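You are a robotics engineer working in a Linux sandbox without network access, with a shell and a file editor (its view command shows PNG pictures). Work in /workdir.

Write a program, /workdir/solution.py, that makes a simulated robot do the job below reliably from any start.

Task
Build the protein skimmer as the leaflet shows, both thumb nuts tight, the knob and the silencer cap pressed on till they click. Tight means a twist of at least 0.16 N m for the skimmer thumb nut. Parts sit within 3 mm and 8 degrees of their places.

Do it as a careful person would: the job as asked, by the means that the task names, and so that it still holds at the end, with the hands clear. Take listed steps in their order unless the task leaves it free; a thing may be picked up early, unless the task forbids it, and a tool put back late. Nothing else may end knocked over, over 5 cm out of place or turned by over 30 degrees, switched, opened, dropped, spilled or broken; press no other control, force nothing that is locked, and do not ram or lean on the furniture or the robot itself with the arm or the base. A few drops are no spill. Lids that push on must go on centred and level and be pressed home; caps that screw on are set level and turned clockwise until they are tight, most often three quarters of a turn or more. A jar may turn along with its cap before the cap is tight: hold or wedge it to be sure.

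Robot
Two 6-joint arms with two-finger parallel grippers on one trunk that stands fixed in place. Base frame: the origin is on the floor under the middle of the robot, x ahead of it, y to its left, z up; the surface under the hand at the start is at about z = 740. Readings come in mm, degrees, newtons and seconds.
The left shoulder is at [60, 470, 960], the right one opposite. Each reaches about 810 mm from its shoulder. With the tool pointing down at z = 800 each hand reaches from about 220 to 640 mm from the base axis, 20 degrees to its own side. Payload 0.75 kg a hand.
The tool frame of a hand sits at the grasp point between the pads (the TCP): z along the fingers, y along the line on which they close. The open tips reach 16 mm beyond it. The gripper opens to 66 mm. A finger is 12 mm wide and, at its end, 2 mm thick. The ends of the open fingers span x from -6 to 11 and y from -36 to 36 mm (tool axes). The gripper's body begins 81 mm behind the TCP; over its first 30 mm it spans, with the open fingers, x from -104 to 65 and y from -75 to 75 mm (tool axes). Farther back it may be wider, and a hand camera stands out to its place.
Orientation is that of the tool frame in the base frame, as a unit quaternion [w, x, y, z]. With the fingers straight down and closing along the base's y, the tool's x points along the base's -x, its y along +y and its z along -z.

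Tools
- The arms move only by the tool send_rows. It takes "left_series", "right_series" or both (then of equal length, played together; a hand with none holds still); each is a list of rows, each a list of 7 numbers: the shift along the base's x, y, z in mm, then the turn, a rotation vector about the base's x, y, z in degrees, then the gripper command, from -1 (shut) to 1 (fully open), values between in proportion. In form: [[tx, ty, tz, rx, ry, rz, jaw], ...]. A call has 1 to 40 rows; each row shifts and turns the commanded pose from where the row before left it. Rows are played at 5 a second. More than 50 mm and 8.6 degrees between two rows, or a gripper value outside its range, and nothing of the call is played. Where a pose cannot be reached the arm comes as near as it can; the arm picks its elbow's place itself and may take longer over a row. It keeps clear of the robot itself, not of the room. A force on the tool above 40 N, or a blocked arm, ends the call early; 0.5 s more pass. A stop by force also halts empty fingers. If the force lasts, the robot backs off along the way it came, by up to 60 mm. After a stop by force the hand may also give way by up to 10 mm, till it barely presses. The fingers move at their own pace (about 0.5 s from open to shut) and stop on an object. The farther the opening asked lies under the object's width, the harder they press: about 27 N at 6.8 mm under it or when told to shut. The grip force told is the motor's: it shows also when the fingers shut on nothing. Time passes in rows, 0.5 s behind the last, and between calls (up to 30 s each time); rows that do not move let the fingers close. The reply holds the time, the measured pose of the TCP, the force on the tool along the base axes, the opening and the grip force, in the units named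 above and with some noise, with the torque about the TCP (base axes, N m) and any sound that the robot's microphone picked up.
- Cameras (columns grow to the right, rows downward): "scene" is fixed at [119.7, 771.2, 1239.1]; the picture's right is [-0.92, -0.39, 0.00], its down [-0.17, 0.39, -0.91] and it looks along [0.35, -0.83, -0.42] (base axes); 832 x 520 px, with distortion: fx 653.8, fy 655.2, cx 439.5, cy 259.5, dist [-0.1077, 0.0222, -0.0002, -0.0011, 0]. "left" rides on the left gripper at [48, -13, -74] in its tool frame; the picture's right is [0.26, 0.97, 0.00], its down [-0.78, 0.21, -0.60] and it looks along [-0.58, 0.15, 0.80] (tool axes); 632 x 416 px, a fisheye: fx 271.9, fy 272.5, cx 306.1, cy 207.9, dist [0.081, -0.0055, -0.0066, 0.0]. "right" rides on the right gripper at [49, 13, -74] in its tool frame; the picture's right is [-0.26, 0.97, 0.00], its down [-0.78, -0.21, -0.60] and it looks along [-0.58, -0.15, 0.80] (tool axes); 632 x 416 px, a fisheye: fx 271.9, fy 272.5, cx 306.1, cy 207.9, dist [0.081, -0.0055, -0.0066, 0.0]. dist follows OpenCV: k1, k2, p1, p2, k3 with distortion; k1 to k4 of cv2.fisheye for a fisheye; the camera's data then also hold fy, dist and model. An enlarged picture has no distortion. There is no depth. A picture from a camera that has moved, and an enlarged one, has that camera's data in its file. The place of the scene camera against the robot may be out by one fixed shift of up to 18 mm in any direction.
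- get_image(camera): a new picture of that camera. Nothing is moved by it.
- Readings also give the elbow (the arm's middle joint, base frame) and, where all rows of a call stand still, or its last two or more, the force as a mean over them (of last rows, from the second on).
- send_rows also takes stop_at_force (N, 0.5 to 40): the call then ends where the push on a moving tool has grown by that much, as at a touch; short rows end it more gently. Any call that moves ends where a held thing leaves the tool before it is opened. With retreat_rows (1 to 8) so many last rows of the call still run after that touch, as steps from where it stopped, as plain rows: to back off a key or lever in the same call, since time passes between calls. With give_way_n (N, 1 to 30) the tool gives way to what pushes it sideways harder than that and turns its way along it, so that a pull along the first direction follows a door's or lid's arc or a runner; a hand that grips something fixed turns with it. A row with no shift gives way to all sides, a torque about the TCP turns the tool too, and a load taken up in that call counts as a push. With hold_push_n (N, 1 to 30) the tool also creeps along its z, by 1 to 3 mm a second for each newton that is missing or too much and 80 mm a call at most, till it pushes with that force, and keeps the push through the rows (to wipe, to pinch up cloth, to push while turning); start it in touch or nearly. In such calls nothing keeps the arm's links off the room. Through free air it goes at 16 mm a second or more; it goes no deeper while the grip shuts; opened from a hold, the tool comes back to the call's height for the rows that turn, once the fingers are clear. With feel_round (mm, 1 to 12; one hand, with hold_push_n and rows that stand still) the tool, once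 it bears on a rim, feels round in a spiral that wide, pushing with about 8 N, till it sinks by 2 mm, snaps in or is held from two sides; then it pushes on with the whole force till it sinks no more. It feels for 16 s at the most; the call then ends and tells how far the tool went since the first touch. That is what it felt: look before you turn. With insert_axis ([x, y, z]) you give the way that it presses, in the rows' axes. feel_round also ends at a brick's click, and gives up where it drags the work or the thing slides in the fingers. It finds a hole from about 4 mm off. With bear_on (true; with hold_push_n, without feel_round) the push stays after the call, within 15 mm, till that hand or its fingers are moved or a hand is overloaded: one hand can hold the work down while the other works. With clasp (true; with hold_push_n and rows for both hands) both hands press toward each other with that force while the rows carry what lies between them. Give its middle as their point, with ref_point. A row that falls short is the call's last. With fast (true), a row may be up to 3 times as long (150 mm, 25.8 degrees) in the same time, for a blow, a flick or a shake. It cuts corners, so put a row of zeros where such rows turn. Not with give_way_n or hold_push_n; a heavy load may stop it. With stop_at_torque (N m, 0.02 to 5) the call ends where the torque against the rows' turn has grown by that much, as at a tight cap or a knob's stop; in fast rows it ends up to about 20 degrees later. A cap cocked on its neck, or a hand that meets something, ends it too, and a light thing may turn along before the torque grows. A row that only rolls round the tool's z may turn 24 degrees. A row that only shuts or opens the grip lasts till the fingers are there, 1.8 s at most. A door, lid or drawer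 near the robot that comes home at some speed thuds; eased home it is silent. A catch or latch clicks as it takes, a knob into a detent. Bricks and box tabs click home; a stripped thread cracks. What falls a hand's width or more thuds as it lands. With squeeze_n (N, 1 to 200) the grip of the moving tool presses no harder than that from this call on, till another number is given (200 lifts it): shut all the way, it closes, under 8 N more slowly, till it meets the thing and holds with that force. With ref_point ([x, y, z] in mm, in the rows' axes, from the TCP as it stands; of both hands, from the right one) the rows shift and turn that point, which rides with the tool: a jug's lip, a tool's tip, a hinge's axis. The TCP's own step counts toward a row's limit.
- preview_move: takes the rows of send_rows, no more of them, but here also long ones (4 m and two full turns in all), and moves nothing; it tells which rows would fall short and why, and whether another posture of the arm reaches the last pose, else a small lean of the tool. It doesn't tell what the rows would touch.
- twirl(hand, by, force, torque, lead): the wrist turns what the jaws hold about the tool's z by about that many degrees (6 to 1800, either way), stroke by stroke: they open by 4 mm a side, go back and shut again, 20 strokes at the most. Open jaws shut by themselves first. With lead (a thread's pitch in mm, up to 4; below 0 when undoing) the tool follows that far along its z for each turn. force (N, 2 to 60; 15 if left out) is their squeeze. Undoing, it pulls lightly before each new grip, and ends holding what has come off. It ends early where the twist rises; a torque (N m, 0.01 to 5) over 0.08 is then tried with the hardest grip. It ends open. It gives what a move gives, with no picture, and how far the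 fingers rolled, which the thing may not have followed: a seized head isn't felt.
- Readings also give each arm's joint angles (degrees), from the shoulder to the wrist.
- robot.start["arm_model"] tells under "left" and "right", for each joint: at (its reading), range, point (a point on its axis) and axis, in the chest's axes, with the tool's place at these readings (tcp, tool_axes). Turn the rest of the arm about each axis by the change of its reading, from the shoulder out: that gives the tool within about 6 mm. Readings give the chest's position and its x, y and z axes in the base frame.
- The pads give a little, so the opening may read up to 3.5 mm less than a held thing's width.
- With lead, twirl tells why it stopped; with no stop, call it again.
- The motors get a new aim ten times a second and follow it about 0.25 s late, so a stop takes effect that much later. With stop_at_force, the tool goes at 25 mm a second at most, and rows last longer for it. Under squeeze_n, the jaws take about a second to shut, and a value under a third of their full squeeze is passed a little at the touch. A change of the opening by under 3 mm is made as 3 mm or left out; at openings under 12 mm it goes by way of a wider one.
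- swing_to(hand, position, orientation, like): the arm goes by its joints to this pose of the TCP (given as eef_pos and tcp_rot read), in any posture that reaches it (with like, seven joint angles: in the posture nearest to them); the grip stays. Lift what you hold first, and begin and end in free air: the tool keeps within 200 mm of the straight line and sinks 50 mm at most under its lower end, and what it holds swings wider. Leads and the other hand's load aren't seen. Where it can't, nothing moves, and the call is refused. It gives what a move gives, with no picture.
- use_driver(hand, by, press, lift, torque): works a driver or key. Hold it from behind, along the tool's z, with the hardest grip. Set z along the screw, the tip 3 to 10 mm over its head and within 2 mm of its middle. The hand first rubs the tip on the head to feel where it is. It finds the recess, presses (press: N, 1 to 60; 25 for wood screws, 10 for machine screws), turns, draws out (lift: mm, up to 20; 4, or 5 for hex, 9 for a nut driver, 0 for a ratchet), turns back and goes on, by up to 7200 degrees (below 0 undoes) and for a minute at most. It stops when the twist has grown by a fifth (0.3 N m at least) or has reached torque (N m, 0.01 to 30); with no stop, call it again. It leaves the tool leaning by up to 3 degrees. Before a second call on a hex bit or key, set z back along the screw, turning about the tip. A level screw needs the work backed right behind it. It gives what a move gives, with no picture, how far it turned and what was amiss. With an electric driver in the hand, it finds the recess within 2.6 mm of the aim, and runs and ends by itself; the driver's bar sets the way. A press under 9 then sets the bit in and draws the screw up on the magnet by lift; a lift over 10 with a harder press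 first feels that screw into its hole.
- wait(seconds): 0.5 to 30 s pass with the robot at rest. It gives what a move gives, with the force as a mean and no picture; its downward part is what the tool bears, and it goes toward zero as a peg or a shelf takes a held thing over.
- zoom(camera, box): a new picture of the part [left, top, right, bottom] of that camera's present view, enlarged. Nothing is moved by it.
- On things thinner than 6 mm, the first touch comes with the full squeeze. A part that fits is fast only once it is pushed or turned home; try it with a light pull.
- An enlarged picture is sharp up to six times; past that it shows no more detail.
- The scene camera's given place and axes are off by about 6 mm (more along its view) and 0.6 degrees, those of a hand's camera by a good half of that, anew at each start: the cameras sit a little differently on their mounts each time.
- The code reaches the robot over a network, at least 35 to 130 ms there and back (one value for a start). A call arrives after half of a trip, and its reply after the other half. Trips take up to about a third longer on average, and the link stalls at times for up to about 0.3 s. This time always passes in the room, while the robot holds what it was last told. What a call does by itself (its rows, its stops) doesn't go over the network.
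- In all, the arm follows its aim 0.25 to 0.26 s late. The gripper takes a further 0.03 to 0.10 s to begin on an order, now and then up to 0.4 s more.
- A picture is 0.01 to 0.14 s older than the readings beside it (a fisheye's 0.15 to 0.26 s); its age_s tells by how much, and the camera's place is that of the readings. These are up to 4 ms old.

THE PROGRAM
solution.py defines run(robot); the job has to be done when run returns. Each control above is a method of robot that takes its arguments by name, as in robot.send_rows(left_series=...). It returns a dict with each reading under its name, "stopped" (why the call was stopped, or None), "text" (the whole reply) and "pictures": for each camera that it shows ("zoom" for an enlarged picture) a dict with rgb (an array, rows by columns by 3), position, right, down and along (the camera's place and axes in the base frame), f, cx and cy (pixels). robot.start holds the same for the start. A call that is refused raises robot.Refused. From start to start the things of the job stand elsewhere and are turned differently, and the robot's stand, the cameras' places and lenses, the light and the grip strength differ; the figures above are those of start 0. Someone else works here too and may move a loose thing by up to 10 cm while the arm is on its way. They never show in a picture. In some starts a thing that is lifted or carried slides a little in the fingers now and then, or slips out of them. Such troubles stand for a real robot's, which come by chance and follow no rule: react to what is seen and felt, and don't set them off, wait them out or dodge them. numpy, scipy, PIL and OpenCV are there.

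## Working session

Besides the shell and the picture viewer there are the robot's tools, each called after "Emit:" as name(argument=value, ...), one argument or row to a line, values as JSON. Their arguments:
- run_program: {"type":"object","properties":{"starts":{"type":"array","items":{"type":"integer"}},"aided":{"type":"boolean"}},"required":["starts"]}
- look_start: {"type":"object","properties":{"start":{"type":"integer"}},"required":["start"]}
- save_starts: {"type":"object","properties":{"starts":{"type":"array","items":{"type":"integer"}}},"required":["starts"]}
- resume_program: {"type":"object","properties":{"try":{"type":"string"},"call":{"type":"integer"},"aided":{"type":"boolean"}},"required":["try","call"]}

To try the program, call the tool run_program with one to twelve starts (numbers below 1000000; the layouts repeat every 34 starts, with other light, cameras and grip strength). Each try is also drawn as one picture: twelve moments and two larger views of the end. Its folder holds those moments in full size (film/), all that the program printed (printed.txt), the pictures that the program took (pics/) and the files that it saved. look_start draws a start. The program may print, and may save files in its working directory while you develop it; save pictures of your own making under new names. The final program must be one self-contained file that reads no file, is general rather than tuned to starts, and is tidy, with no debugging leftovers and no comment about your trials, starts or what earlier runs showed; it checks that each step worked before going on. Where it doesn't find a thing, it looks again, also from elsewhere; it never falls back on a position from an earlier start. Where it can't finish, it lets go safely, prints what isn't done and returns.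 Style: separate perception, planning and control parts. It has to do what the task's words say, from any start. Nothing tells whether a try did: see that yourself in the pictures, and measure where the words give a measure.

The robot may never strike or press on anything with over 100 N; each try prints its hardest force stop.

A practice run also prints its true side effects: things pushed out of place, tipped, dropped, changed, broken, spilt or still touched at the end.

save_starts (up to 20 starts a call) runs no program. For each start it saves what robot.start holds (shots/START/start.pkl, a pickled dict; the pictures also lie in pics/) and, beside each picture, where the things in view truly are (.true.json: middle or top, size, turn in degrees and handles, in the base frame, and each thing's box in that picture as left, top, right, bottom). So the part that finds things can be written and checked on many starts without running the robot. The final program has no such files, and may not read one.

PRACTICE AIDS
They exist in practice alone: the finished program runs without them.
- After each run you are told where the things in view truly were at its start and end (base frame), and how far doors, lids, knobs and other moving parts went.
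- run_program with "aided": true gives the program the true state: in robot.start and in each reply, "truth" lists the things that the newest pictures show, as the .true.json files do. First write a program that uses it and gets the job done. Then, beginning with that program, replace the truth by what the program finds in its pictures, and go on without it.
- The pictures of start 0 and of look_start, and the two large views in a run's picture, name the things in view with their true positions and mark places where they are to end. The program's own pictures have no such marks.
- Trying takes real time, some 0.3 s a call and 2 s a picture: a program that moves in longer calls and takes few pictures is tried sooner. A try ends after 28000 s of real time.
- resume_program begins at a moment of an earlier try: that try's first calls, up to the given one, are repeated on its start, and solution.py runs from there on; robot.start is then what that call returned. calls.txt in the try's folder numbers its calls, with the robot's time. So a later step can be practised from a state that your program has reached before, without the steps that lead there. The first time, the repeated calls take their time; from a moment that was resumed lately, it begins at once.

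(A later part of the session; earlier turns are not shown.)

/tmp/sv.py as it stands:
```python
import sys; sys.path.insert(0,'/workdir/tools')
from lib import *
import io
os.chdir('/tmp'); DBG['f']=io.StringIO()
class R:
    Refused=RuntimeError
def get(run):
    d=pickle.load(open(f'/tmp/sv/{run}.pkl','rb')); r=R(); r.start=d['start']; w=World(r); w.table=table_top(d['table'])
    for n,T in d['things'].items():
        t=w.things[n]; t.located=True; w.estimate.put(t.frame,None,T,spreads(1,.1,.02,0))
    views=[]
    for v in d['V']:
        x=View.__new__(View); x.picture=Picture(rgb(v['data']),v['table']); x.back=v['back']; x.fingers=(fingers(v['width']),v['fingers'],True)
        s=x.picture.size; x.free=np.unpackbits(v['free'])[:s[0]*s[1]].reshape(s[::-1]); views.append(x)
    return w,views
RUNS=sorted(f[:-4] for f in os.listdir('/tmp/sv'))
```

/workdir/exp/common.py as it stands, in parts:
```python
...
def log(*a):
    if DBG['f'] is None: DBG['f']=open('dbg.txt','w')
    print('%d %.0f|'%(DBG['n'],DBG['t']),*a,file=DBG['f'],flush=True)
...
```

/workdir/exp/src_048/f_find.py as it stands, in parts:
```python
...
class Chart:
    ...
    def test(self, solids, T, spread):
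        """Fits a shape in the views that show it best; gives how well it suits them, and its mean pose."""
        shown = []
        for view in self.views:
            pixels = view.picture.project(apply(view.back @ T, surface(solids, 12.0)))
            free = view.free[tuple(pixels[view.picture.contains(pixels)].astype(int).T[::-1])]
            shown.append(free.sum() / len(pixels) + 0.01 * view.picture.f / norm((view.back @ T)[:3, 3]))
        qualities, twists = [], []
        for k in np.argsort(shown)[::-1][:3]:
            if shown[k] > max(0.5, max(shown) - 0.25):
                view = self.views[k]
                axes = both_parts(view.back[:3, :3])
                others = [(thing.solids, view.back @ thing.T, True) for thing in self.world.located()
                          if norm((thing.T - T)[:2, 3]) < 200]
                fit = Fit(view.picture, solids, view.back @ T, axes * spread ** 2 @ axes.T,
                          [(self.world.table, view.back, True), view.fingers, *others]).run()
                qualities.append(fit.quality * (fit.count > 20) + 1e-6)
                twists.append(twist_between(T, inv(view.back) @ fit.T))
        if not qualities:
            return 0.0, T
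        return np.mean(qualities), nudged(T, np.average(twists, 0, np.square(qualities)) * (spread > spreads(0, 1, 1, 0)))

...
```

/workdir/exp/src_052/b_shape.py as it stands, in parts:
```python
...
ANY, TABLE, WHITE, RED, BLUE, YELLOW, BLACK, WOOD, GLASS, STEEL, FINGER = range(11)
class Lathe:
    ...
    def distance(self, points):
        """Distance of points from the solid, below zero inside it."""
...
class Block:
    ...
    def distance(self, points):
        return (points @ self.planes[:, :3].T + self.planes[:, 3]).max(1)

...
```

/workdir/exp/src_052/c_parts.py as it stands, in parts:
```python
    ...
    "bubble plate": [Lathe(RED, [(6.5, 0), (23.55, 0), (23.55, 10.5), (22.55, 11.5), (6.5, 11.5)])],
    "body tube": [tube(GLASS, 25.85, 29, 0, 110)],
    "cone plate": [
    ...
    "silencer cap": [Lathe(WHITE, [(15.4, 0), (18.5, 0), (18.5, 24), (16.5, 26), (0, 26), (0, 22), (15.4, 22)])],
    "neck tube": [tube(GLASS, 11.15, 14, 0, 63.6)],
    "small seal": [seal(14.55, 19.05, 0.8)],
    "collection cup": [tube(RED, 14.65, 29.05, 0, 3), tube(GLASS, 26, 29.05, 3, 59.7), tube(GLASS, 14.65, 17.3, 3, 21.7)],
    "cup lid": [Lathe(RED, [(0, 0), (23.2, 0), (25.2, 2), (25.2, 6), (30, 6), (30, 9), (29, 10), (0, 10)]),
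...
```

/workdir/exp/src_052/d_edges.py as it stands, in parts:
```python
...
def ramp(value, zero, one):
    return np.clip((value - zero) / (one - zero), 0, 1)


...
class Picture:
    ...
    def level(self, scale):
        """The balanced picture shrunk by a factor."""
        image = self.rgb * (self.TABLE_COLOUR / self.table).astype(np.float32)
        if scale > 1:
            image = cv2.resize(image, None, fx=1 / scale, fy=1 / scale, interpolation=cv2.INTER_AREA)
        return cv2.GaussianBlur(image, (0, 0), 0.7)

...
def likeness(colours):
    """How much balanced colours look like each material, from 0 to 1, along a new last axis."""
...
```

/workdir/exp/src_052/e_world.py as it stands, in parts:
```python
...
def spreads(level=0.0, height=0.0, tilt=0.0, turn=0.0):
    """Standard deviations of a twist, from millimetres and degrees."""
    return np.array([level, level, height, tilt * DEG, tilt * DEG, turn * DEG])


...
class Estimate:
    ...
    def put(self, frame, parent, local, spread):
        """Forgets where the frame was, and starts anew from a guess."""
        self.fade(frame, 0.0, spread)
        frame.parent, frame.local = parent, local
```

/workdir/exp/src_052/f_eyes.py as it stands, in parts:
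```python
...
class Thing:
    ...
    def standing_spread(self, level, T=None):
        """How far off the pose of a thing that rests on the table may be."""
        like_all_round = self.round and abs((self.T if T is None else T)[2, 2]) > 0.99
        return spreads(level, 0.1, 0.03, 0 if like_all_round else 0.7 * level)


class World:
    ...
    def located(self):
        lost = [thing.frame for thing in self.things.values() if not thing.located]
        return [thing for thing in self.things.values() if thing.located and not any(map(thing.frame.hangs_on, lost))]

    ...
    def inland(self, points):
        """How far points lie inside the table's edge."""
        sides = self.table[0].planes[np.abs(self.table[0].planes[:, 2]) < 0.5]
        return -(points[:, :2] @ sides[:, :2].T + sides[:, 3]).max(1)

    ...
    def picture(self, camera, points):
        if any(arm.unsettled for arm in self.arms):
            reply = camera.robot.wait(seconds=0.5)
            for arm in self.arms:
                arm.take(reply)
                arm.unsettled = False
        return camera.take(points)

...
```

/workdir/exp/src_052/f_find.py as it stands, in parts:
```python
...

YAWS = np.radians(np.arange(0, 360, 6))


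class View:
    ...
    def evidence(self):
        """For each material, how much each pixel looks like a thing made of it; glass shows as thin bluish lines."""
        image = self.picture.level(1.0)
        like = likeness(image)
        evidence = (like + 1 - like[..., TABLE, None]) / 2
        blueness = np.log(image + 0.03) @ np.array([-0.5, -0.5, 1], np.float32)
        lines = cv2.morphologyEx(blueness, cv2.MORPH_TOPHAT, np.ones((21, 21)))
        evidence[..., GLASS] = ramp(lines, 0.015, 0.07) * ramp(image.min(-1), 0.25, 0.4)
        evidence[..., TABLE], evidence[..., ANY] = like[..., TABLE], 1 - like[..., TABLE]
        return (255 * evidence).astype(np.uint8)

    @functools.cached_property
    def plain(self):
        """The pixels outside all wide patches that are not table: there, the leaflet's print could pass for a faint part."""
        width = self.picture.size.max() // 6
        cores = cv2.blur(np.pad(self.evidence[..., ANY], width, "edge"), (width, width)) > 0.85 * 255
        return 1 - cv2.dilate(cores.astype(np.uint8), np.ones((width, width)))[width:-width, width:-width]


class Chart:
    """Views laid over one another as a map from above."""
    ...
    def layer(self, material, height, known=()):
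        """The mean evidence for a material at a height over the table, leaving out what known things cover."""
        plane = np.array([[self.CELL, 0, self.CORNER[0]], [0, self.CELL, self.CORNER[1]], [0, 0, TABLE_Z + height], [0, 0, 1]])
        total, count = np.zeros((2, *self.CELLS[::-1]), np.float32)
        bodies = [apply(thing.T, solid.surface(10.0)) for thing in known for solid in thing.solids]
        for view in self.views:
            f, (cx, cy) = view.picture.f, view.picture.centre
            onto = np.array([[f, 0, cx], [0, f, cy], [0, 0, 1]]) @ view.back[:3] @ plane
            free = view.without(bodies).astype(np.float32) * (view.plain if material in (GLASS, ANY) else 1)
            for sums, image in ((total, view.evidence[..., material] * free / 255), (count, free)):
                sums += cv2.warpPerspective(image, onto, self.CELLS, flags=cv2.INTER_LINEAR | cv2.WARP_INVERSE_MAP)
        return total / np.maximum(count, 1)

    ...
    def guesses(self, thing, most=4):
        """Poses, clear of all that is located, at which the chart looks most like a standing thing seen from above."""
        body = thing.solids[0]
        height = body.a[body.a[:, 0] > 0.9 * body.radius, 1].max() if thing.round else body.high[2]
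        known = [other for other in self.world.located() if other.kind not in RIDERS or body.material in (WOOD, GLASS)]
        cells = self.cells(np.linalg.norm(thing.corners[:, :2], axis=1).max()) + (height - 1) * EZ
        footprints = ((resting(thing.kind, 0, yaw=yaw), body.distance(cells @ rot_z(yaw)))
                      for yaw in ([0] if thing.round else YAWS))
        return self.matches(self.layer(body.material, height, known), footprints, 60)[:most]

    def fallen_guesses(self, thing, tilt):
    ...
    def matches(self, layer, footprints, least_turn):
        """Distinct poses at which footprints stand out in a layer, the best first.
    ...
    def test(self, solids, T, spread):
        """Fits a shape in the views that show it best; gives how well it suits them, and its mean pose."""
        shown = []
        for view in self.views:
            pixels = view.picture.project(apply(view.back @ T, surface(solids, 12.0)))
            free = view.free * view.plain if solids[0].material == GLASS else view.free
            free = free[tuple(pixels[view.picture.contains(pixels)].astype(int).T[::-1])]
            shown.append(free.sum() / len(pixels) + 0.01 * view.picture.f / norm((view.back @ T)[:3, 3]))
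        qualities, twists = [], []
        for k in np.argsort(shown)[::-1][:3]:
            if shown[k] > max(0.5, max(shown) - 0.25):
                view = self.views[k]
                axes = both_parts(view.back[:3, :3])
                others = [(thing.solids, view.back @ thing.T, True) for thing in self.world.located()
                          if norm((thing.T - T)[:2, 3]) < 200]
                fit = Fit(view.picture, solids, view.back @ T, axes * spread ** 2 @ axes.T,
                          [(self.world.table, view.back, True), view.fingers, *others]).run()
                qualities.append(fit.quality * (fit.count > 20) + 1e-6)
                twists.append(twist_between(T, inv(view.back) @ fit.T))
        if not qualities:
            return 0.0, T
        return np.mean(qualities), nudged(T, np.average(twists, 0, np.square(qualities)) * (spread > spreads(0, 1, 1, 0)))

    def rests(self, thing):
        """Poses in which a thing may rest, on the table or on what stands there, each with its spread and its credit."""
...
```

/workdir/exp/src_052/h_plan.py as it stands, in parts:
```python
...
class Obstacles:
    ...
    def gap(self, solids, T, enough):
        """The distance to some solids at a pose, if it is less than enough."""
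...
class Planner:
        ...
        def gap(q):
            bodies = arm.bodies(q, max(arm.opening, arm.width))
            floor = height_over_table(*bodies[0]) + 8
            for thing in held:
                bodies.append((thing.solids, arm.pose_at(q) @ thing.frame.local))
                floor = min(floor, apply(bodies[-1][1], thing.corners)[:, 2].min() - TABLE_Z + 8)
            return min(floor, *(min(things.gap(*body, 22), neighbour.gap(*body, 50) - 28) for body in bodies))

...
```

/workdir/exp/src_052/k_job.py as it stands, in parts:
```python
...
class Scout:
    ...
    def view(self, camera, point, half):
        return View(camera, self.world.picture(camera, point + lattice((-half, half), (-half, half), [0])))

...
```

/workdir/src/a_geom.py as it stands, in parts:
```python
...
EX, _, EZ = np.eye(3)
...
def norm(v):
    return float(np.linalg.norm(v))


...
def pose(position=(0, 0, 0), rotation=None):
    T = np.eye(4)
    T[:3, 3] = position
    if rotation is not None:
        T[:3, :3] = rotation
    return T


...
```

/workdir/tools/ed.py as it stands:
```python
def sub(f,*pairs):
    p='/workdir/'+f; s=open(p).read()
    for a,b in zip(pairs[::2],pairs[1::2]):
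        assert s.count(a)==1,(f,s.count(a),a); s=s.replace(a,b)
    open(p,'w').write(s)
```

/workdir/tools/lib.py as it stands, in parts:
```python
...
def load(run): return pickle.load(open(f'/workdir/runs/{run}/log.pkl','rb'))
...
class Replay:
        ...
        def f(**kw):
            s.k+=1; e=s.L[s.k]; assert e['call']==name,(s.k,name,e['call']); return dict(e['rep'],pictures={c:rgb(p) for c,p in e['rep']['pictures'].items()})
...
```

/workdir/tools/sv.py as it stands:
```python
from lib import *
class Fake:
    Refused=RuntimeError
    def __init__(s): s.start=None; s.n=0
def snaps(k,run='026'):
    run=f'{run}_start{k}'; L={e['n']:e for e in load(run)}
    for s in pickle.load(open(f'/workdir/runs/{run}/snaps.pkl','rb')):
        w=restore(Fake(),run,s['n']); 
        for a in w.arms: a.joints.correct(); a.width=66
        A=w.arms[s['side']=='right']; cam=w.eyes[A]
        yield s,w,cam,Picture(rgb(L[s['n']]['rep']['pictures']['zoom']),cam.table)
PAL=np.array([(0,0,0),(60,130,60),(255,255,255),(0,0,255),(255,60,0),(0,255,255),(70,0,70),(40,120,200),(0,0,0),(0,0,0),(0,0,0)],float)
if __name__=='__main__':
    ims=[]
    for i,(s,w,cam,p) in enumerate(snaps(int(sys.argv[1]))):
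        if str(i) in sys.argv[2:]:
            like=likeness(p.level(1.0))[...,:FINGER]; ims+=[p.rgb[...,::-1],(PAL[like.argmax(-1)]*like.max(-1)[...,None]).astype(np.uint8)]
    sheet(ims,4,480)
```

```bash
cd /tmp && cat > /tmp/t4.py <<'E'
from sv import *
TR=pickle.load(open('/tmp/tr.pkl','rb'))
def ev(v,kind):
    im=v.picture.level(1.0); c=np.log(im+.03)@np.array([-1,0,1],np.float32)
    ok=ramp(im.min(-1),0.25,0.4)*ramp(c,0.3,0.2)
    if kind=='abs': return ramp(c,-0.07,0.03)*ok
    if kind=='rel':
        k=v.picture.size.max()//4|1
        s=cv2.resize(np.clip(c,-0.15,0.1),None,fx=.125,fy=.125,interpolation=cv2.INTER_AREA)
        bg=cv2.resize(cv2.medianBlur(((s+.15)*1000).astype(np.uint8),k//8|1).astype(np.float32)/1000-.15,c.shape[::-1])
        return ramp(c-bg,0.0,0.08)*ok
res={}
for run in RUNS[int(sys.argv[1])::int(sys.argv[2])]:
    w,V=get(run); C=Chart(w,V); line=run.ljust(13)
    for v in V: v.evidence; v.plain
    plain=[v.plain for v in V]
    for kind,mask in (('abs',0),('abs',1),('rel',0),('rel',1)):
        for v,p in zip(V,plain): v.evidence[...,GLASS]=255*ev(v,kind); v.plain=p if mask else 1
        line+=' |%s%d'%(kind,mask)
        for n in 'body tube','neck tube':
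            t=w.things[n]; t.located=False; w.things['neck tube'].located=False
            L=np.mean([C.layer(GLASS,h,w.located()) for h in np.linspace(0,t.height,4)],0)
            cells=C.cells(t.radius+6); r=np.linalg.norm(cells[:,:2],axis=1); s=math.isqrt(len(r)); r=r.reshape(s,s)
            inside,around=(r<t.radius)&(r>t.radius-4),(r>t.radius+4)&(r<t.radius+14)
            M=cv2.filter2D(L,-1,inside/inside.sum()-around/around.sum())
            P=np.stack(np.meshgrid(np.arange(480),np.arange(960)),-1)*1.5+C.CORNER
            d=np.linalg.norm(P-TR[run][n],axis=-1); inl=w.inland(P.reshape(-1,2)).reshape(d.shape)>-15
            k=np.where(d<25,M,-1).argmax(); f=np.where((d>30)&inl,M,-1)
            line+=' %.2f(%.0f)/%.2f'%(M.flat[k],d.flat[k],f.max())
            res.setdefault((kind,mask,n),[]).append((M.flat[k],f.max(),d.flat[k]))
            t.located=True; w.estimate.put(t.frame,None,pose([*TR[run][n],740]),spreads(1))
        for n in 'body tube','neck tube': w.things[n].located=False
    print(line,flush=True)
for k,v in res.items():
    v=np.array(v); print(k,'min true %.2f max false %.2f min ratio %.2f med ratio %.2f max d %.0f'%(v[:,0].min(),v[:,1].max(),(v[:,0]/v[:,1]).min(),np.median(v[:,0]/v[:,1]),v[:,2].max()))
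E
(OMP_NUM_THREADS=1 python3 t4.py 0 2 > /tmp/a.txt &) ; time OMP_NUM_THREADS=1 python3 t4.py 1 2 > /tmp/b.txt; sleep 15; cat /tmp/a.txt; tail -8 /tmp/b.txt
```

```text
046_start54   |abs0 0.39(1)/0.16 0.43(1)/0.29 |abs1 0.39(1)/0.15 0.43(1)/0.20 |rel0 0.39(1)/0.15 0.49(1)/0.40 |rel1 0.40(1)/0.13 0.49(1)/0.18
046_start56   |abs0 0.21(1)/0.11 0.36(1)/0.16 |abs1 0.22(1)/0.10 0.36(1)/0.18 |rel0 0.20(1)/0.18 0.43(1)/0.38 |rel1 0.21(1)/0.11 0.43(1)/0.19
046_start59   |abs0 0.34(1)/0.23 0.47(1)/0.33 |abs1 0.33(1)/0.11 0.48(1)/0.17 |rel0 0.34(1)/0.15 0.52(1)/0.37 |rel1 0.33(1)/0.11 0.52(1)/0.19
046_start62   |abs0 0.23(1)/0.15 0.42(0)/0.23 |abs1 0.23(1)/0.17 0.42(0)/0.18 |rel0 0.21(2)/0.15 0.49(0)/0.41 |rel1 0.21(2)/0.13 0.49(0)/0.13
046_start64   |abs0 0.22(1)/0.12 0.37(1)/0.20 |abs1 0.22(1)/0.12 0.38(1)/0.16 |rel0 0.25(1)/0.20 0.44(1)/0.40 |rel1 0.25(1)/0.13 0.43(1)/0.20
047_start143  |abs0 0.29(1)/0.11 0.41(2)/0.13 |abs1 0.29(1)/0.11 0.44(1)/0.08 |rel0 0.29(1)/0.14 0.46(2)/0.40 |rel1 0.28(1)/0.13 0.51(1)/0.30
047_start92   |abs0 0.37(0)/0.23 0.37(4)/0.25 |abs1 0.37(0)/0.13 0.36(4)/0.25 |rel0 0.35(0)/0.14 0.36(1)/0.36 |rel1 0.37(0)/0.14 0.35(1)/0.14
047_start95   |abs0 0.30(0)/0.20 0.45(2)/0.26 |abs1 0.30(0)/0.20 0.45(2)/0.25 |rel0 0.30(1)/0.20 0.52(2)/0.26 |rel1 0.30(1)/0.20 0.52(2)/0.20
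047_start99   |abs0 0.28(1)/0.19 0.55(2)/0.30 |abs1 0.28(1)/0.18 0.55(2)/0.33 |rel0 0.34(1)/0.16 0.58(1)/0.27 |rel1 0.34(1)/0.16 0.58(1)/0.24
048_start120  |abs0 0.25(1)/0.16 0.45(0)/0.24 |abs1 0.25(1)/0.16 0.45(0)/0.24 |rel0 0.16(1)/0.14 0.50(0)/0.38 |rel1 0.16(1)/0.12 0.50(0)/0.14
048_start128  |abs0 0.25(1)/0.09 0.36(1)/0.12 |abs1 0.26(1)/0.09 0.35(1)/0.06 |rel0 0.28(1)/0.13 0.39(1)/0.37 |rel1 0.28(1)/0.09 0.39(1)/0.23
048_start130  |abs0 0.36(0)/0.15 0.40(1)/0.23 |abs1 0.36(0)/0.15 0.40(1)/0.06 |rel0 0.36(0)/0.16 0.45(1)/0.38 |rel1 0.36(0)/0.16 0.45(1)/0.21
049_start34   |abs0 0.25(1)/0.07 0.27(1)/0.20 |abs1 0.24(1)/0.07 0.27(1)/0.06 |rel0 0.26(1)/0.11 0.31(1)/0.29 |rel1 0.26(1)/0.08 0.32(1)/0.15
049_start36   |abs0 0.37(1)/0.17 0.41(1)/0.36 |abs1 0.37(1)/0.17 0.40(1)/0.09 |rel0 0.39(1)/0.17 0.50(1)/0.39 |rel1 0.39(1)/0.17 0.49(1)/0.26
049_start38   |abs0 0.38(0)/0.19 0.54(1)/0.34 |abs1 0.37(0)/0.21 0.53(1)/0.23 |rel0 0.37(0)/0.16 0.58(1)/0.42 |rel1 0.36(0)/0.15 0.57(1)/0.27
049_start40   |abs0 0.22(1)/0.10 0.37(1)/0.17 |abs1 0.22(1)/0.09 0.36(1)/0.19 |rel0 0.23(1)/0.19 0.43(1)/0.38 |rel1 0.23(1)/0.10 0.42(1)/0.22
050_start149  |abs0 0.40(2)/0.24 0.48(1)/0.41 |abs1 0.41(2)/0.20 0.48(1)/0.28 |rel0 0.37(2)/0.25 0.55(1)/0.42 |rel1 0.37(2)/0.15 0.55(1)/0.28
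050_start152  |abs0 0.36(1)/0.21 0.51(1)/0.32 |abs1 0.37(1)/0.16 0.51(1)/0.18 |rel0 0.35(1)/0.16 0.57(1)/0.39 |rel1 0.35(1)/0.13 0.57(1)/0.16
050_start154  |abs0 0.25(1)/0.15 0.44(1)/0.31 |abs1 0.26(1)/0.23 0.44(1)/0.32 |rel0 0.22(1)/0.15 0.48(1)/0.44 |rel1 0.22(1)/0.12 0.48(1)/0.16
051_start156  |abs0 0.33(1)/0.11 0.35(1)/0.14 |abs1 0.33(1)/0.11 0.35(1)/0.14 |rel0 0.31(1)/0.15 0.41(1)/0.38 |rel1 0.32(1)/0.10 0.41(1)/0.17
051_start158  |abs0 0.26(1)/0.16 0.45(0)/0.26 |abs1 0.27(1)/0.12 0.45(0)/0.17 |rel0 0.25(1)/0.20 0.49(0)/0.39 |rel1 0.26(1)/0.13 0.50(0)/0.19
051_start166  |abs0 0.29(0)/0.17 0.40(1)/0.14 |abs1 0.29(0)/0.17 0.41(1)/0.12 |rel0 0.32(0)/0.20 0.47(1)/0.38 |rel1 0.31(0)/0.18 0.48(1)/0.22
051_start170  |abs0 0.24(1)/0.13 0.44(1)/0.22 |abs1 0.24(1)/0.12 0.44(1)/0.19 |rel0 0.19(1)/0.15 0.50(1)/0.34 |rel1 0.18(1)/0.13 0.50(1)/0.12
053_start105  |abs0 0.32(2)/0.15 0.41(1)/0.16 |abs1 0.24(0)/0.18 0.38(2)/0.15 |rel0 0.38(2)/0.16 0.47(1)/0.18 |rel1 0.27(0)/0.19 0.45(2)/0.17
053_start71   |abs0 0.30(1)/0.14 0.40(1)/0.21 |abs1 0.20(1)/0.16 0.38(0)/0.12 |rel0 0.36(1)/0.16 0.52(1)/0.21 |rel1 0.21(1)/0.17 0.50(0)/0.15
('abs', 0, 'body tube') min true 0.21 max false 0.24 min ratio 1.47 med ratio 1.94 max d 2
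('abs', 0, 'neck tube') min true 0.27 max false 0.41 min ratio 1.14 med ratio 1.80 max d 4
('abs', 1, 'body tube') min true 0.20 max false 0.23 min ratio 1.14 med ratio 2.12 max d 2
('abs', 1, 'neck tube') min true 0.27 max false 0.33 min ratio 1.40 med ratio 2.35 max d 4
('rel', 0, 'body tube') min true 0.16 max false 0.25 min ratio 1.11 med ratio 2.05 max d 2
('rel', 0, 'neck tube') min true 0.31 max false 0.44 min ratio 1.01 med ratio 1.25 max d 2
('rel', 1, 'body tube') min true 0.16 max false 0.20 min ratio 1.23 med ratio 2.13 max d 2
('rel', 1, 'neck tube') min true 0.32 max false 0.30 min ratio 1.70 med ratio 2.38 max d 2
('abs', 0, 'body tube') min true 0.17 max false 0.23 min ratio 1.41 med ratio 2.05 max d 2
('abs', 0, 'neck tube') min true 0.29 max false 0.44 min ratio 1.25 med ratio 2.30 max d 4
('abs', 1, 'body tube') min true 0.17 max false 0.23 min ratio 1.07 med ratio 2.24 max d 2
('abs', 1, 'neck tube') min true 0.29 max false 0.25 min ratio 1.79 med ratio 3.26 max d 3
('rel', 0, 'body tube') min true 0.16 max false 0.23 min ratio 1.08 med ratio 1.93 max d 2
('rel', 0, 'neck tube') min true 0.34 max false 0.49 min ratio 0.93 med ratio 1.23 max d 3
('rel', 1, 'body tube') min true 0.17 max false 0.22 min ratio 1.22 med ratio 2.21 max d 2
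('rel', 1, 'neck tube') min true 0.34 max false 0.35 min ratio 0.98 med ratio 2.67 max d 3
real	2m30.106s
user	2m26.528s
sys	0m1.687s
```

```bash
cd /tmp && cat > /tmp/t5.py <<'E'
from sv import *
TR=pickle.load(open('/tmp/tr.pkl','rb'))
def ev(v):
    im=v.picture.level(1.0); c=np.log(im+.03)@np.array([-1,0,1],np.float32)
    return ramp(c,-0.07,0.03)*ramp(im.min(-1),0.25,0.4)*ramp(c,0.3,0.2)
res=[]
for run in RUNS[int(sys.argv[1])::int(sys.argv[2])]:
    w,V=get(run); C=Chart(w,V)
    for n in 'body tube','neck tube':
        t=w.things[n]
        cells=C.cells(t.radius+6); r=np.linalg.norm(cells[:,:2],axis=1); s=math.isqrt(len(r)); r=r.reshape(s,s)
        for v in V: v.__dict__.pop('evidence',None); v.__dict__.pop('plain',None)
        Ll=C.layer(GLASS,t.height,w.located()); gap=np.abs(r-t.radius+1.5)-1.55
        i,a=gap<0,(gap>1.5)&(gap<9); Ml=cv2.dilate(cv2.filter2D(Ll,-1,i/i.sum()-a/a.sum()),np.ones((5,5)))
        for v in V: v.evidence[...,GLASS]=255*ev(v); v.plain=1
        L=np.mean([C.layer(GLASS,h,w.located()) for h in np.linspace(0,t.height,4)],0)
        inside,around=(r<t.radius)&(r>t.radius-4),(r>t.radius+4)&(r<t.radius+14)
        M=cv2.filter2D(L,-1,inside/inside.sum()-around/around.sum()); Tb=cv2.filter2D(C.layer(TABLE,0,w.located()),-1,inside/inside.sum())
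        for k in range(5):
            _,val,_,cell=cv2.minMaxLoc(M); cv2.circle(M,cell,20,-1,-1); p=np.multiply(cell,1.5)+C.CORNER
            if w.inland(p[None])[0]<-15 or val<.1: continue
            T=pose([*p,740]); q,T=C.test(t.solids,T,np.maximum(t.standing_spread(3,T),spreads(2.5,1,.2,0)))
            res.append((run,n,norm(T[:2,3]-TR[run][n]),val,q,Tb[cell[::-1]],Ml[cell[::-1]],*p))
        t.located=True; w.estimate.put(t.frame,None,pose([*TR[run][n],740]),spreads(1))
pickle.dump(res,open('/tmp/t5_%s.pkl'%sys.argv[1],'wb'))
E
(OMP_NUM_THREADS=1 python3 t5.py 0 2 > /tmp/a.txt 2>&1 &) ; time OMP_NUM_THREADS=1 python3 t5.py 1 2; sleep 15; cat /tmp/a.txt; cat > /tmp/t6.py <<'E'
import pickle,numpy as np
R=pickle.load(open('/tmp/t5_0.pkl','rb'))+pickle.load(open('/tmp/t5_1.pkl','rb'))
for n in 'body tube','neck tube':
    A=[r for r in R if r[1]==n]; t=[r for r in A if r[2]<8]; f=[r for r in A if r[2]>=8]
    print(n,len(t),len(f))
    for r in sorted(t,key=lambda r:r[3]+r[4])[:7]: print('  T %s d%.0f m%.2f q%.2f tb%.2f l%.2f'%(r[0],*r[2:7]))
    print('  T min tb %.2f'%min(r[5] for r in t))
    for r in sorted(f,key=lambda r:-r[3]-r[4])[:12]: print('  F %s d%.0f m%.2f q%.2f tb%.2f l%.2f (%.0f,%.0f)'%(r[0],*r[2:]))
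E
python3 t6.py
```

```text
body tube 49 59
  T 048_start131 d0 m0.23 q0.35 tb0.95 l0.56
  T 046_start56 d0 m0.21 q0.38 tb0.99 l0.42
  T 046_start64 d0 m0.22 q0.38 tb0.96 l0.60
  T 047_start96 d0 m0.17 q0.46 tb0.98 l0.37
  T 049_start40 d0 m0.22 q0.46 tb0.98 l0.63
  T 048_start119 d0 m0.20 q0.48 tb1.00 l0.48
  T 048_start129 d0 m0.34 q0.36 tb1.00 l0.39
  T min tb 0.90
  F 050_start149 d696 m0.24 q0.35 tb0.31 l0.00 (636,680)
  F 050_start149 d669 m0.24 q0.34 tb0.80 l0.00 (620,652)
  F 046_start59 d471 m0.23 q0.33 tb0.42 l0.00 (634,678)
  F 050_start152 d665 m0.21 q0.35 tb0.53 l0.00 (632,664)
  F 050_start155 d364 m0.21 q0.34 tb0.31 l0.00 (634,674)
  F 046_start59 d447 m0.19 q0.33 tb0.74 l0.00 (618,652)
  F 047_start92 d274 m0.20 q0.32 tb0.46 l0.00 (512,627)
  F 050_start155 d325 m0.20 q0.29 tb0.79 l0.00 (618,648)
  F 046_start59 d436 m0.21 q0.24 tb0.39 l0.00 (370,680)
  F 050_start149 d627 m0.22 q0.22 tb0.43 l0.00 (370,678)
  F 050_start152 d611 m0.21 q0.23 tb0.39 l0.00 (375,680)
  F 053_start105 d28 m0.14 q0.30 tb0.99 l-0.00 (576,54)
neck tube 49 31
  T 049_start40 d0 m0.37 q0.40 tb0.97 l0.41
  T 051_start167 d0 m0.33 q0.44 tb1.00 l0.27
  T 047_start136 d0 m0.36 q0.41 tb0.99 l0.58
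  T 048_start126 d0 m0.35 q0.42 tb1.00 l0.17
  T 048_start119 d0 m0.29 q0.48 tb0.99 l0.49
  T 047_start143 d1 m0.41 q0.37 tb1.00 l0.43
  T 049_start34 d0 m0.27 q0.53 tb1.00 l0.52
  T min tb 0.87
  F 049_start39 d520 m0.22 q0.48 tb0.00 l0.00 (868,196)
  F 048_start130 d544 m0.18 q0.50 tb0.00 l0.00 (868,-176)
  F 049_start37 d737 m0.36 q0.30 tb0.16 l0.00 (184,300)
  F 050_start154 d944 m0.30 q0.34 tb0.45 l0.00 (624,669)
  F 050_start149 d973 m0.29 q0.34 tb0.84 l0.00 (609,664)
  F 046_start62 d750 m0.23 q0.40 tb-0.00 l0.00 (868,236)
  F 049_start37 d462 m0.25 q0.36 tb0.22 l0.00 (186,-156)
  F 049_start38 d814 m0.34 q0.27 tb1.00 l0.00 (626,718)
  F 050_start153 d1078 m0.30 q0.29 tb0.17 l0.00 (339,584)
  F 050_start155 d1006 m0.32 q0.25 tb0.89 l0.00 (609,662)
  F 049_start37 d855 m0.34 q0.22 tb0.15 l0.00 (184,434)
  F 049_start38 d538 m0.27 q0.29 tb0.88 l0.02 (760,298)
real	1m36.510s
user	1m32.547s
sys	0m2.929s
```

```bash
cd /workdir && grep -n "GLASS, \|ANY" src/b_shape.py src/h_plan.py | head; cp -r src exp/src_053; cat > /tmp/t7.py <<'E'
from sv import *
TR=pickle.load(open('/tmp/tr.pkl','rb'))
def ev(v):
    im=v.picture.level(1.0); c=np.log(im+.03)@np.array([-1,0,1],np.float32)
    return ramp(c,-0.07,0.03)*ramp(im.min(-1),0.25,0.4)*ramp(c,0.3,0.2)
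res={}
P=np.stack(np.meshgrid(np.arange(480),np.arange(960)),-1)*1.5+Chart.CORNER
for run in RUNS[int(sys.argv[1])::int(sys.argv[2])]:
    w,V=get(run); C=Chart(w,V); inl=w.inland(P.reshape(-1,2)).reshape(P.shape[:2])>-15
    for v in V: v.evidence[...,STEEL]=255*ev(v); v.plain=1
    for n in 'body tube','neck tube':
        t=w.things[n]
        cells=C.cells(t.radius)+50*EZ; gap=t.solids[0].distance(cells); s=math.isqrt(len(gap)); gap=gap.reshape(s,s)
        i,a=gap<0,(gap>1.5)&(gap<9); K=i/i.sum()-a/a.sum()
        Ll=C.layer(GLASS,t.height,w.located()); H=np.array([C.layer(STEEL,h,w.located()) for h in np.linspace(0,t.height,4)])
        d=np.linalg.norm(P-TR[run][n],axis=-1); Hm=H.mean(0); H3=H[[0,1,3]].mean(0)
        for name,L in dict(lines=Ll,haze=Hm,prod=Hm*Ll,half=Hm*(.5+Ll),one=Hm*(1+Ll),summ=Hm+Ll,geo=np.sqrt(Hm*Ll),low=H[:3].mean(0)*(.5+Ll),mn=H.min(0)*(.5+Ll),h3=H3*(.5+Ll)).items():
            M=cv2.filter2D(L,-1,K); k=np.where(d<25,M,-1).argmax(); f=np.where((d>30)&inl,M,-1)
            res.setdefault((name,n),[]).append((M.flat[k],f.max(),d.flat[k],int(run.split('start')[1])))
        t.located=True; w.estimate.put(t.frame,None,pose([*TR[run][n],740]),spreads(1))
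pickle.dump(res,open('/tmp/t7_%s.pkl'%sys.argv[1],'wb'))
E
cd /tmp; (OMP_NUM_THREADS=1 python3 t7.py 0 2 > /tmp/a.txt 2>&1 &) ; time OMP_NUM_THREADS=1 python3 t7.py 1 2; sleep 8; cat /tmp/a.txt; python3 - <<'E'
import pickle,numpy as np
a,b=[pickle.load(open('/tmp/t7_%d.pkl'%k,'rb')) for k in (0,1)]
for k in sorted(a,key=lambda k:k[::-1]):
    v=np.array(a[k]+b[k]); print(k,'true',np.sort(v[:,0])[:4].round(2),'(%d) med %.2f'%(v[v[:,0].argmin(),3],np.median(v[:,0])),'false',np.sort(v[:,1])[::-1][:3].round(2),'min ratio %.2f max d %.0f'%((v[:,0]/v[:,1]).min(),v[:,2].max()))
E
```

```text
src/b_shape.py:7:ANY, TABLE, WHITE, RED, BLUE, YELLOW, BLACK, WOOD, GLASS, STEEL, FINGER = range(11)
src/b_shape.py:149:    material, owner, face = (np.full(len(rays), v) for v in (ANY, -1, -1))
('geo', 'body tube') true [0.27 0.31 0.36 0.36] (105) med 0.48 false [0.13 0.13 0.13] min ratio 2.88 max d 2
('h3', 'body tube') true [0.23 0.23 0.25 0.27] (96) med 0.42 false [0.19 0.18 0.11] min ratio 2.50 max d 2
('half', 'body tube') true [0.21 0.22 0.24 0.25] (96) med 0.40 false [0.18 0.18 0.11] min ratio 2.50 max d 2
('haze', 'body tube') true [0.07 0.09 0.09 0.09] (146) med 0.15 false [0.12 0.12 0.12] min ratio 1.31 max d 2
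('lines', 'body tube') true [0.25 0.3  0.31 0.36] (173) med 0.51 false [0.27 0.23 0.23] min ratio 1.45 max d 2
('low', 'body tube') true [0.16 0.17 0.19 0.2 ] (119) med 0.33 false [0.18 0.18 0.11] min ratio 2.21 max d 2
('mn', 'body tube') true [0.13 0.19 0.2  0.21] (119) med 0.31 false [0.19 0.18 0.1 ] min ratio 2.06 max d 2
('one', 'body tube') true [0.25 0.27 0.29 0.3 ] (96) med 0.48 false [0.24 0.24 0.15] min ratio 2.21 max d 2
('prod', 'body tube') true [0.16 0.18 0.18 0.2 ] (96) med 0.32 false [0.12 0.12 0.1 ] min ratio 3.09 max d 2
('summ', 'body tube') true [0.39 0.4  0.43 0.45] (173) med 0.65 false [0.28 0.27 0.26] min ratio 1.95 max d 2
('geo', 'neck tube') true [0.2  0.21 0.3  0.31] (126) med 0.49 false [0.24 0.23 0.23] min ratio 0.87 max d 16
('h3', 'neck tube') true [0.22 0.24 0.25 0.26] (167) med 0.50 false [0.25 0.24 0.22] min ratio 1.29 max d 2
('half', 'neck tube') true [0.22 0.23 0.24 0.27] (167) med 0.49 false [0.25 0.23 0.21] min ratio 1.32 max d 2
('haze', 'neck tube') true [0.17 0.17 0.18 0.18] (126) med 0.25 false [0.25 0.23 0.2 ] min ratio 1.09 max d 4
('lines', 'neck tube') true [0.18 0.2  0.25 0.26] (126) med 0.56 false [0.49 0.48 0.47] min ratio 0.43 max d 16
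('low', 'neck tube') true [0.18 0.23 0.23 0.24] (167) med 0.39 false [0.23 0.23 0.23] min ratio 1.41 max d 2
('mn', 'neck tube') true [0.14 0.18 0.19 0.21] (167) med 0.34 false [0.3  0.21 0.2 ] min ratio 1.15 max d 3
('one', 'neck tube') true [0.3  0.31 0.33 0.37] (126) med 0.62 false [0.36 0.31 0.3 ] min ratio 1.38 max d 2
('prod', 'neck tube') true [0.14 0.15 0.16 0.16] (167) med 0.37 false [0.19 0.16 0.15] min ratio 1.04 max d 2
('summ', 'neck tube') true [0.33 0.34 0.44 0.46] (126) med 0.81 false [0.57 0.53 0.51] min ratio 0.73 max d 13
real	1m0.790s
user	0m59.747s
sys	0m0.454s
```

```bash
cd /workdir && python3 - <<'E'
import sys; sys.path.insert(0,'tools')
from ed import sub
sub('src/f_find.py',
'''YAWS = np.radians(np.arange(0, 360, 6))
''','''YAWS = np.radians(np.arange(0, 360, 6))
GLASS_RIM = FINGER + 1
''',
'''        """For each material, how much each pixel looks like a thing made of it; glass shows as thin bluish lines."""
        image = self.picture.level(1.0)
        like = likeness(image)
        evidence = (like + 1 - like[..., TABLE, None]) / 2
        blueness = np.log(image + 0.03) @ np.array([-0.5, -0.5, 1], np.float32)
        lines = cv2.morphologyEx(blueness, cv2.MORPH_TOPHAT, np.ones((21, 21)))
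        evidence[..., GLASS] = ramp(lines, 0.015, 0.07) * ramp(image.min(-1), 0.25, 0.4)
        evidence[..., TABLE], evidence[..., ANY] = like[..., TABLE], 1 - like[..., TABLE]
        return (255 * evidence).astype(np.uint8)
''','''        """For each material, how much each pixel looks like a thing made of it.

        Glass shows as a bluish haze, and its rim as a thin line that is bluer still."""
        image = self.picture.level(1.0)
        like, (r, g, b) = likeness(image), np.moveaxis(np.log(image + 0.03), -1, 0)
        lit = ramp(image.min(-1), 0.25, 0.4)
        lines = cv2.morphologyEx(b - (r + g) / 2, cv2.MORPH_TOPHAT, np.ones((21, 21)))
        evidence = np.dstack([(like + 1 - like[..., TABLE, None]) / 2, ramp(lines, 0.015, 0.07) * lit])
        evidence[..., GLASS] = ramp(b - r, -0.07, 0.03) * ramp(b - r, 0.3, 0.2) * lit
        evidence[..., TABLE], evidence[..., ANY] = like[..., TABLE], 1 - like[..., TABLE]
        return (255 * evidence).astype(np.uint8)
''',
'''there, the leaflet's print could pass for a faint part."""''','''there, the leaflet's print could pass for a part."""''',
'''(view.plain if material in (GLASS, ANY) else 1)''','''(view.plain if material == ANY else 1)''',
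'''        return self.matches(self.layer(body.material, height, known), footprints, 60)[:most]
''','''        if body.material == GLASS:
            haze = np.mean([self.layer(GLASS, level, known) for level in np.linspace(0, height, 4)], axis=0)
            return self.matches(haze * (1 + self.layer(GLASS_RIM, height, known)), footprints, 60)[:most]
        return self.matches(self.layer(body.material, height, known), footprints, 60)[:most]
''',
'''            free = view.free * view.plain if solids[0].material == GLASS else view.free
            free = free[tuple(''','''            free = view.free[tuple(''')
E
cat > /tmp/t8.py <<'E'
from sv import *
TR=pickle.load(open('/tmp/tr.pkl','rb'))
res=[]
for run in RUNS[int(sys.argv[1])::int(sys.argv[2])]:
    w,V=get(run); C=Chart(w,V); TR[run]['collection cup']=w.things['collection cup'].T[:2,3]
    for n in 'collection cup','body tube','neck tube':
        t=w.things[n]; t.located=False
        for T,sp,cr in list(C.rests(t)):
            q,T=C.test(t.solids,T,np.maximum(sp,spreads(2.5,1,.2,0)))
            res.append((run,n,norm(T[:2,3]-TR[run][n]),cr/.3,q,*T[:2,3]))
        t.located=True; w.estimate.put(t.frame,None,pose([*TR[run][n],740]),spreads(1))
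pickle.dump(res,open('/tmp/t5_%s.pkl'%sys.argv[1],'wb'))
E
cd /tmp; (OMP_NUM_THREADS=1 python3 t8.py 0 2 > /tmp/a.txt 2>&1 &) ; time OMP_NUM_THREADS=1 python3 t8.py 1 2; sleep 10; cat /tmp/a.txt; cat > /tmp/t6.py <<'E'
import pickle,numpy as np
R=pickle.load(open('/tmp/t5_0.pkl','rb'))+pickle.load(open('/tmp/t5_1.pkl','rb'))
for n in 'collection cup','body tube','neck tube':
    A=[r for r in R if r[1]==n]; t=[r for r in A if r[2]<8]; f=[r for r in A if r[2]>=8]
    print(n,len(t),len(f))
    for r in sorted(t,key=lambda r:.6*r[3]+r[4])[:6]: print('  T %s d%.0f m%.2f q%.2f'%(r[0],*r[2:5]))
    for r in sorted(f,key=lambda r:-.6*r[3]-r[4])[:6]: print('  F %s d%.0f m%.2f q%.2f (%.0f,%.0f)'%(r[0],*r[2:]))
E
python3 t6.py
```

```text
collection cup 49 57
  T 049_start40 d0 m0.39 q0.47
  T 050_start155 d0 m0.36 q0.51
  T 047_start146 d0 m0.40 q0.52
  T 051_start176 d0 m0.44 q0.54
  T 048_start126 d0 m0.47 q0.56
  T 046_start56 d0 m0.50 q0.59
  F 047_start92 d397 m0.24 q0.33 (865,-145)
  F 050_start149 d428 m0.20 q0.34 (862,-218)
  F 049_start38 d439 m0.26 q0.29 (867,-169)
  F 048_start126 d397 m0.22 q0.31 (865,-146)
  F 050_start149 d436 m0.17 q0.33 (868,-192)
  F 047_start95 d518 m0.15 q0.33 (387,100)
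body tube 49 2
  T 046_start56 d0 m0.32 q0.38
  T 048_start131 d0 m0.41 q0.35
  T 047_start96 d0 m0.25 q0.46
  T 053_start173 d0 m0.35 q0.41
  T 053_start105 d0 m0.34 q0.42
  T 046_start64 d0 m0.42 q0.38
  F 050_start149 d703 m0.24 q0.38 (637,688)
  F 050_start155 d340 m0.15 q0.32 (622,660)
neck tube 49 33
  T 048_start126 d1 m0.30 q0.42
  T 051_start167 d0 m0.31 q0.44
  T 051_start176 d0 m0.37 q0.41
  T 047_start143 d1 m0.47 q0.38
  T 049_start40 d0 m0.46 q0.40
  T 047_start92 d1 m0.33 q0.51
  F 049_start39 d520 m0.15 q0.48 (877,198)
  F 046_start59 d915 m0.30 q0.32 (613,679)
  F 046_start57 d704 m0.17 q0.37 (809,223)
  F 047_start99 d988 m0.23 q0.33 (592,616)
  F 047_start95 d524 m0.22 q0.34 (848,-93)
  F 050_start153 d1078 m0.29 q0.29 (346,584)
real	1m20.368s
user	1m16.253s
sys	0m2.503s
```

```bash
cd /workdir; cat exp/fall.py; for k in 34 35 36 37 38 39 40 41; do echo == $k; grep -vE "fit |guess|sink|landed|pushed|aligned|measured" runs/049_start$k/dbg.txt | grep -E "JOB|TROUBLE|GAVE|DONE|TOPPL|pick" | cut -c1-110 | head -14; done
```

```text
def lay(J,t,tilt,rng):
    P=J.planner; best=Carry()
    for place in itertools.islice(P.free_places(t,tilt),0,40,4):
        yaw=rng.uniform(0,6.28); goal=resting(t.kind,tilt,place[:2,3],yaw)
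        c=P.carry(t,t.T,goal,leans=np.outer((tilt_of(t.T)+tilt_of(goal))/2+TURNING_LEANS,(1,-1)).ravel())
        if c.arm: best=c; break
    if best.arm is None: log('CANNOT LAY',t.name,tilt); return
    J.hands.pick(t,best); J.hands.set_down(t); log('LAID',t.name,t.T[:3,3],'tilt %.0f to %.0f'%(tilt_of(t.T)/DEG,math.atan2(t.T[1,2],t.T[0,2])/DEG))
def drop(J,t,rng):
    c=J.planner.aside(t); J.hands.pick(t,c); a=c.arm
    v=rng.normal(size=2); G=nudged(raised(c.goal,70),np.array([0,0,0,*unit(v)*35*DEG,0]))
    J.hands.travel(a,tool_for(t,G)); a.grip(66); log('DROPPED',t.name,t.T[:3,3]); a.robot.wait(seconds=2)
def main(r):
    k=int(os.getcwd().split('start')[-1]); rng=np.random.default_rng(k)
    w=World(r); J=Job(w)
    J.scout.calibrate(); J.scout.survey(); checkpoint(w,'surveyed')
    jobs=[('collection cup',90),('pump',90),('first nut',180),('body tube',90),('knob',180),('neck tube',90),('silencer',90),('collection cup',180),('foam',90),('silencer cap',90),('second nut',90),('silencer',180),('silencer cap',180),('knob',90),
          ('collection cup',0),('pump',0),('body tube',0),('neck tube',0),('first nut',0),('silencer',0),('foam',0)]
    for i in range(5):
        name,tilt=jobs[(k+i*8)%len(jobs)]; t=w.things[name]; log('JOB',name,tilt)
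        try:
            if tilt==0: drop(J,t,rng)
            else:
                lay(J,t,90,rng)
                if tilt==180 and toppled(t.T): lay(J,t,180,rng)
        except Trouble as e: log('LAY TROUBLE',e)
        if not w.holder(t) or tilt==0: w.lose(t)
        checkpoint(w,'lost '+name); first=[1]
        def adv():
            if first: first.pop(); raise Trouble('test')
            if w.holder(t): J.hands.set_down(t)
            if toppled(t.T): raise Trouble('still toppled')
            return True
        J.ATTEMPTS=6
        try: J.insist(t,adv); log('UP',name,t.T[:3,3],'tilt %.0f'%(tilt_of(t.T)/DEG))
        except Trouble as e:
            log('GAVE UP',e); J.park(); t.located=True
            if w.holder(t) is None and not toppled(t.T): w.estimate.put(t.frame,None,pose([900,0,0]),spreads())
    J.park()
== 34
85 108| JOB knob 90
85 108| pick knob right lean -38 cost 5.5
105 154| TROUBLE test
115 168| pick knob right lean 45 cost 3.5
133 194| JOB collection cup 90
133 194| pick collection cup right lean -38 cost 2.6
151 223| TROUBLE test
161 236| pick collection cup right lean -38 cost 2.6
179 266| JOB foam 90
179 266| pick foam right lean 59 cost 10.9
198 295| TROUBLE test
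208 310| pick foam right lean 59 cost 9.6
227 344| JOB body tube 0
227 344| pick body tube left lean 0 cost 0.0
== 35
85 110| JOB collection cup 0
85 110| pick collection cup right lean 0 cost 0.0
96 142| TROUBLE test
106 153| pick collection cup right lean -24 cost 3.8
124 185| JOB pump 90
124 185| pick pump right lean -52 cost 7.9
149 230| TROUBLE test
159 241| pick pump right lean -52 cost 9.1
181 274| JOB silencer cap 90
181 274| pick silencer cap right lean 52 cost 9.7
200 307| TROUBLE test
210 322| pick silencer cap right lean 52 cost 9.8
234 364| JOB neck tube 0
234 364| pick neck tube right lean 0 cost 0.0
== 36
85 109| JOB pump 0
85 109| pick pump left lean 34 cost 2.6
103 149| TROUBLE test
113 164| JOB first nut 180
113 164| pick first nut right lean -38 cost 4.9
131 189| pick first nut right lean -128 cost 24.0
149 214| TROUBLE test
159 226| JOB second nut 90
159 226| pick second nut right lean 52 cost 8.0
182 263| TROUBLE test
192 278| pick second nut right lean 52 cost 7.1
215 315| JOB first nut 0
215 315| pick first nut right lean 0 cost 0.0
232 339| TROUBLE test
== 37
100 129| JOB body tube 0
100 129| pick body tube left lean 21 cost 0.6
103 147| LAY TROUBLE the body tube is not where it was
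103 147| TROUBLE test
113 158| JOB body tube 90
113 158| pick body tube left lean -31 cost 2.5
140 193| TROUBLE test
150 209| pick body tube left lean -38 cost 2.7
169 238| JOB silencer 180
169 238| pick silencer right lean -31 cost 2.7
189 266| pick silencer right lean -128 cost 22.5
208 295| LAY TROUBLE the silencer does not stand where it was set down
208 295| TROUBLE test
218 310| pick silencer right lean -128 cost 24.1
== 38
85 113| JOB neck tube 0
85 113| pick neck tube right lean 0 cost 0.0
97 144| TROUBLE test
107 156| TROUBLE no hand could get at the neck tube
120 182| TROUBLE no hand could get at the neck tube
133 209| TROUBLE no hand could get at the neck tube
146 234| TROUBLE no hand could get at the neck tube
156 252| TROUBLE no hand could get at the neck tube
156 252| GAVE UP the neck tube could not be put in its place
162 272| JOB knob 180
162 272| pick knob right lean -45 cost 4.2
180 298| pick knob right lean 142 cost 26.5
201 330| TROUBLE test
211 342| JOB silencer cap 180
== 39
85 106| JOB first nut 0
85 106| pick first nut left lean 0 cost 0.0
95 138| TROUBLE test
105 150| JOB neck tube 90
105 150| pick neck tube right lean 59 cost 5.6
121 176| LAY TROUBLE the right arm fell short
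121 176| TROUBLE test
129 183| TROUBLE the right arm cannot reach there
146 199| TROUBLE still toppled
156 209| pick neck tube right lean -59 cost 5.6
174 236| JOB knob 90
174 236| pick knob right lean -38 cost 3.1
193 261| TROUBLE test
203 273| pick knob right lean -38 cost 3.1
== 40
85 109| JOB silencer 0
85 109| pick silencer right lean 0 cost 0.0
97 139| TROUBLE test
107 152| pick silencer right lean -39 cost 3.0
126 178| JOB silencer 90
126 178| pick silencer right lean 59 cost 6.0
146 208| LAY TROUBLE the silencer does not stand where it was set down
146 208| TROUBLE test
156 221| pick silencer right lean 32 cost 1.8
176 248| JOB collection cup 0
176 248| pick collection cup right lean 21 cost 0.7
188 269| TROUBLE test
198 284| pick collection cup right lean 83 cost 10.6
216 317| pick collection cup right lean -24 cost 1.7
== 41
88 110| JOB foam 0
88 110| pick foam right lean 0 cost 0.0
104 144| TROUBLE test
115 159| pick foam right lean -45 cost 4.6
136 190| JOB collection cup 180
136 190| pick collection cup right lean 59 cost 5.3
154 219| pick collection cup right lean -128 cost 22.5
173 253| TROUBLE test
183 265| pick collection cup right lean -128 cost 23.7
201 301| TROUBLE the collection cup does not stand where it was set down
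211 313| pick collection cup right lean -31 cost 2.1
227 335| TROUBLE the collection cup is not seen in the fingers
244 350| JOB pump 0
244 350| pick pump left lean 0 cost 0.0
```

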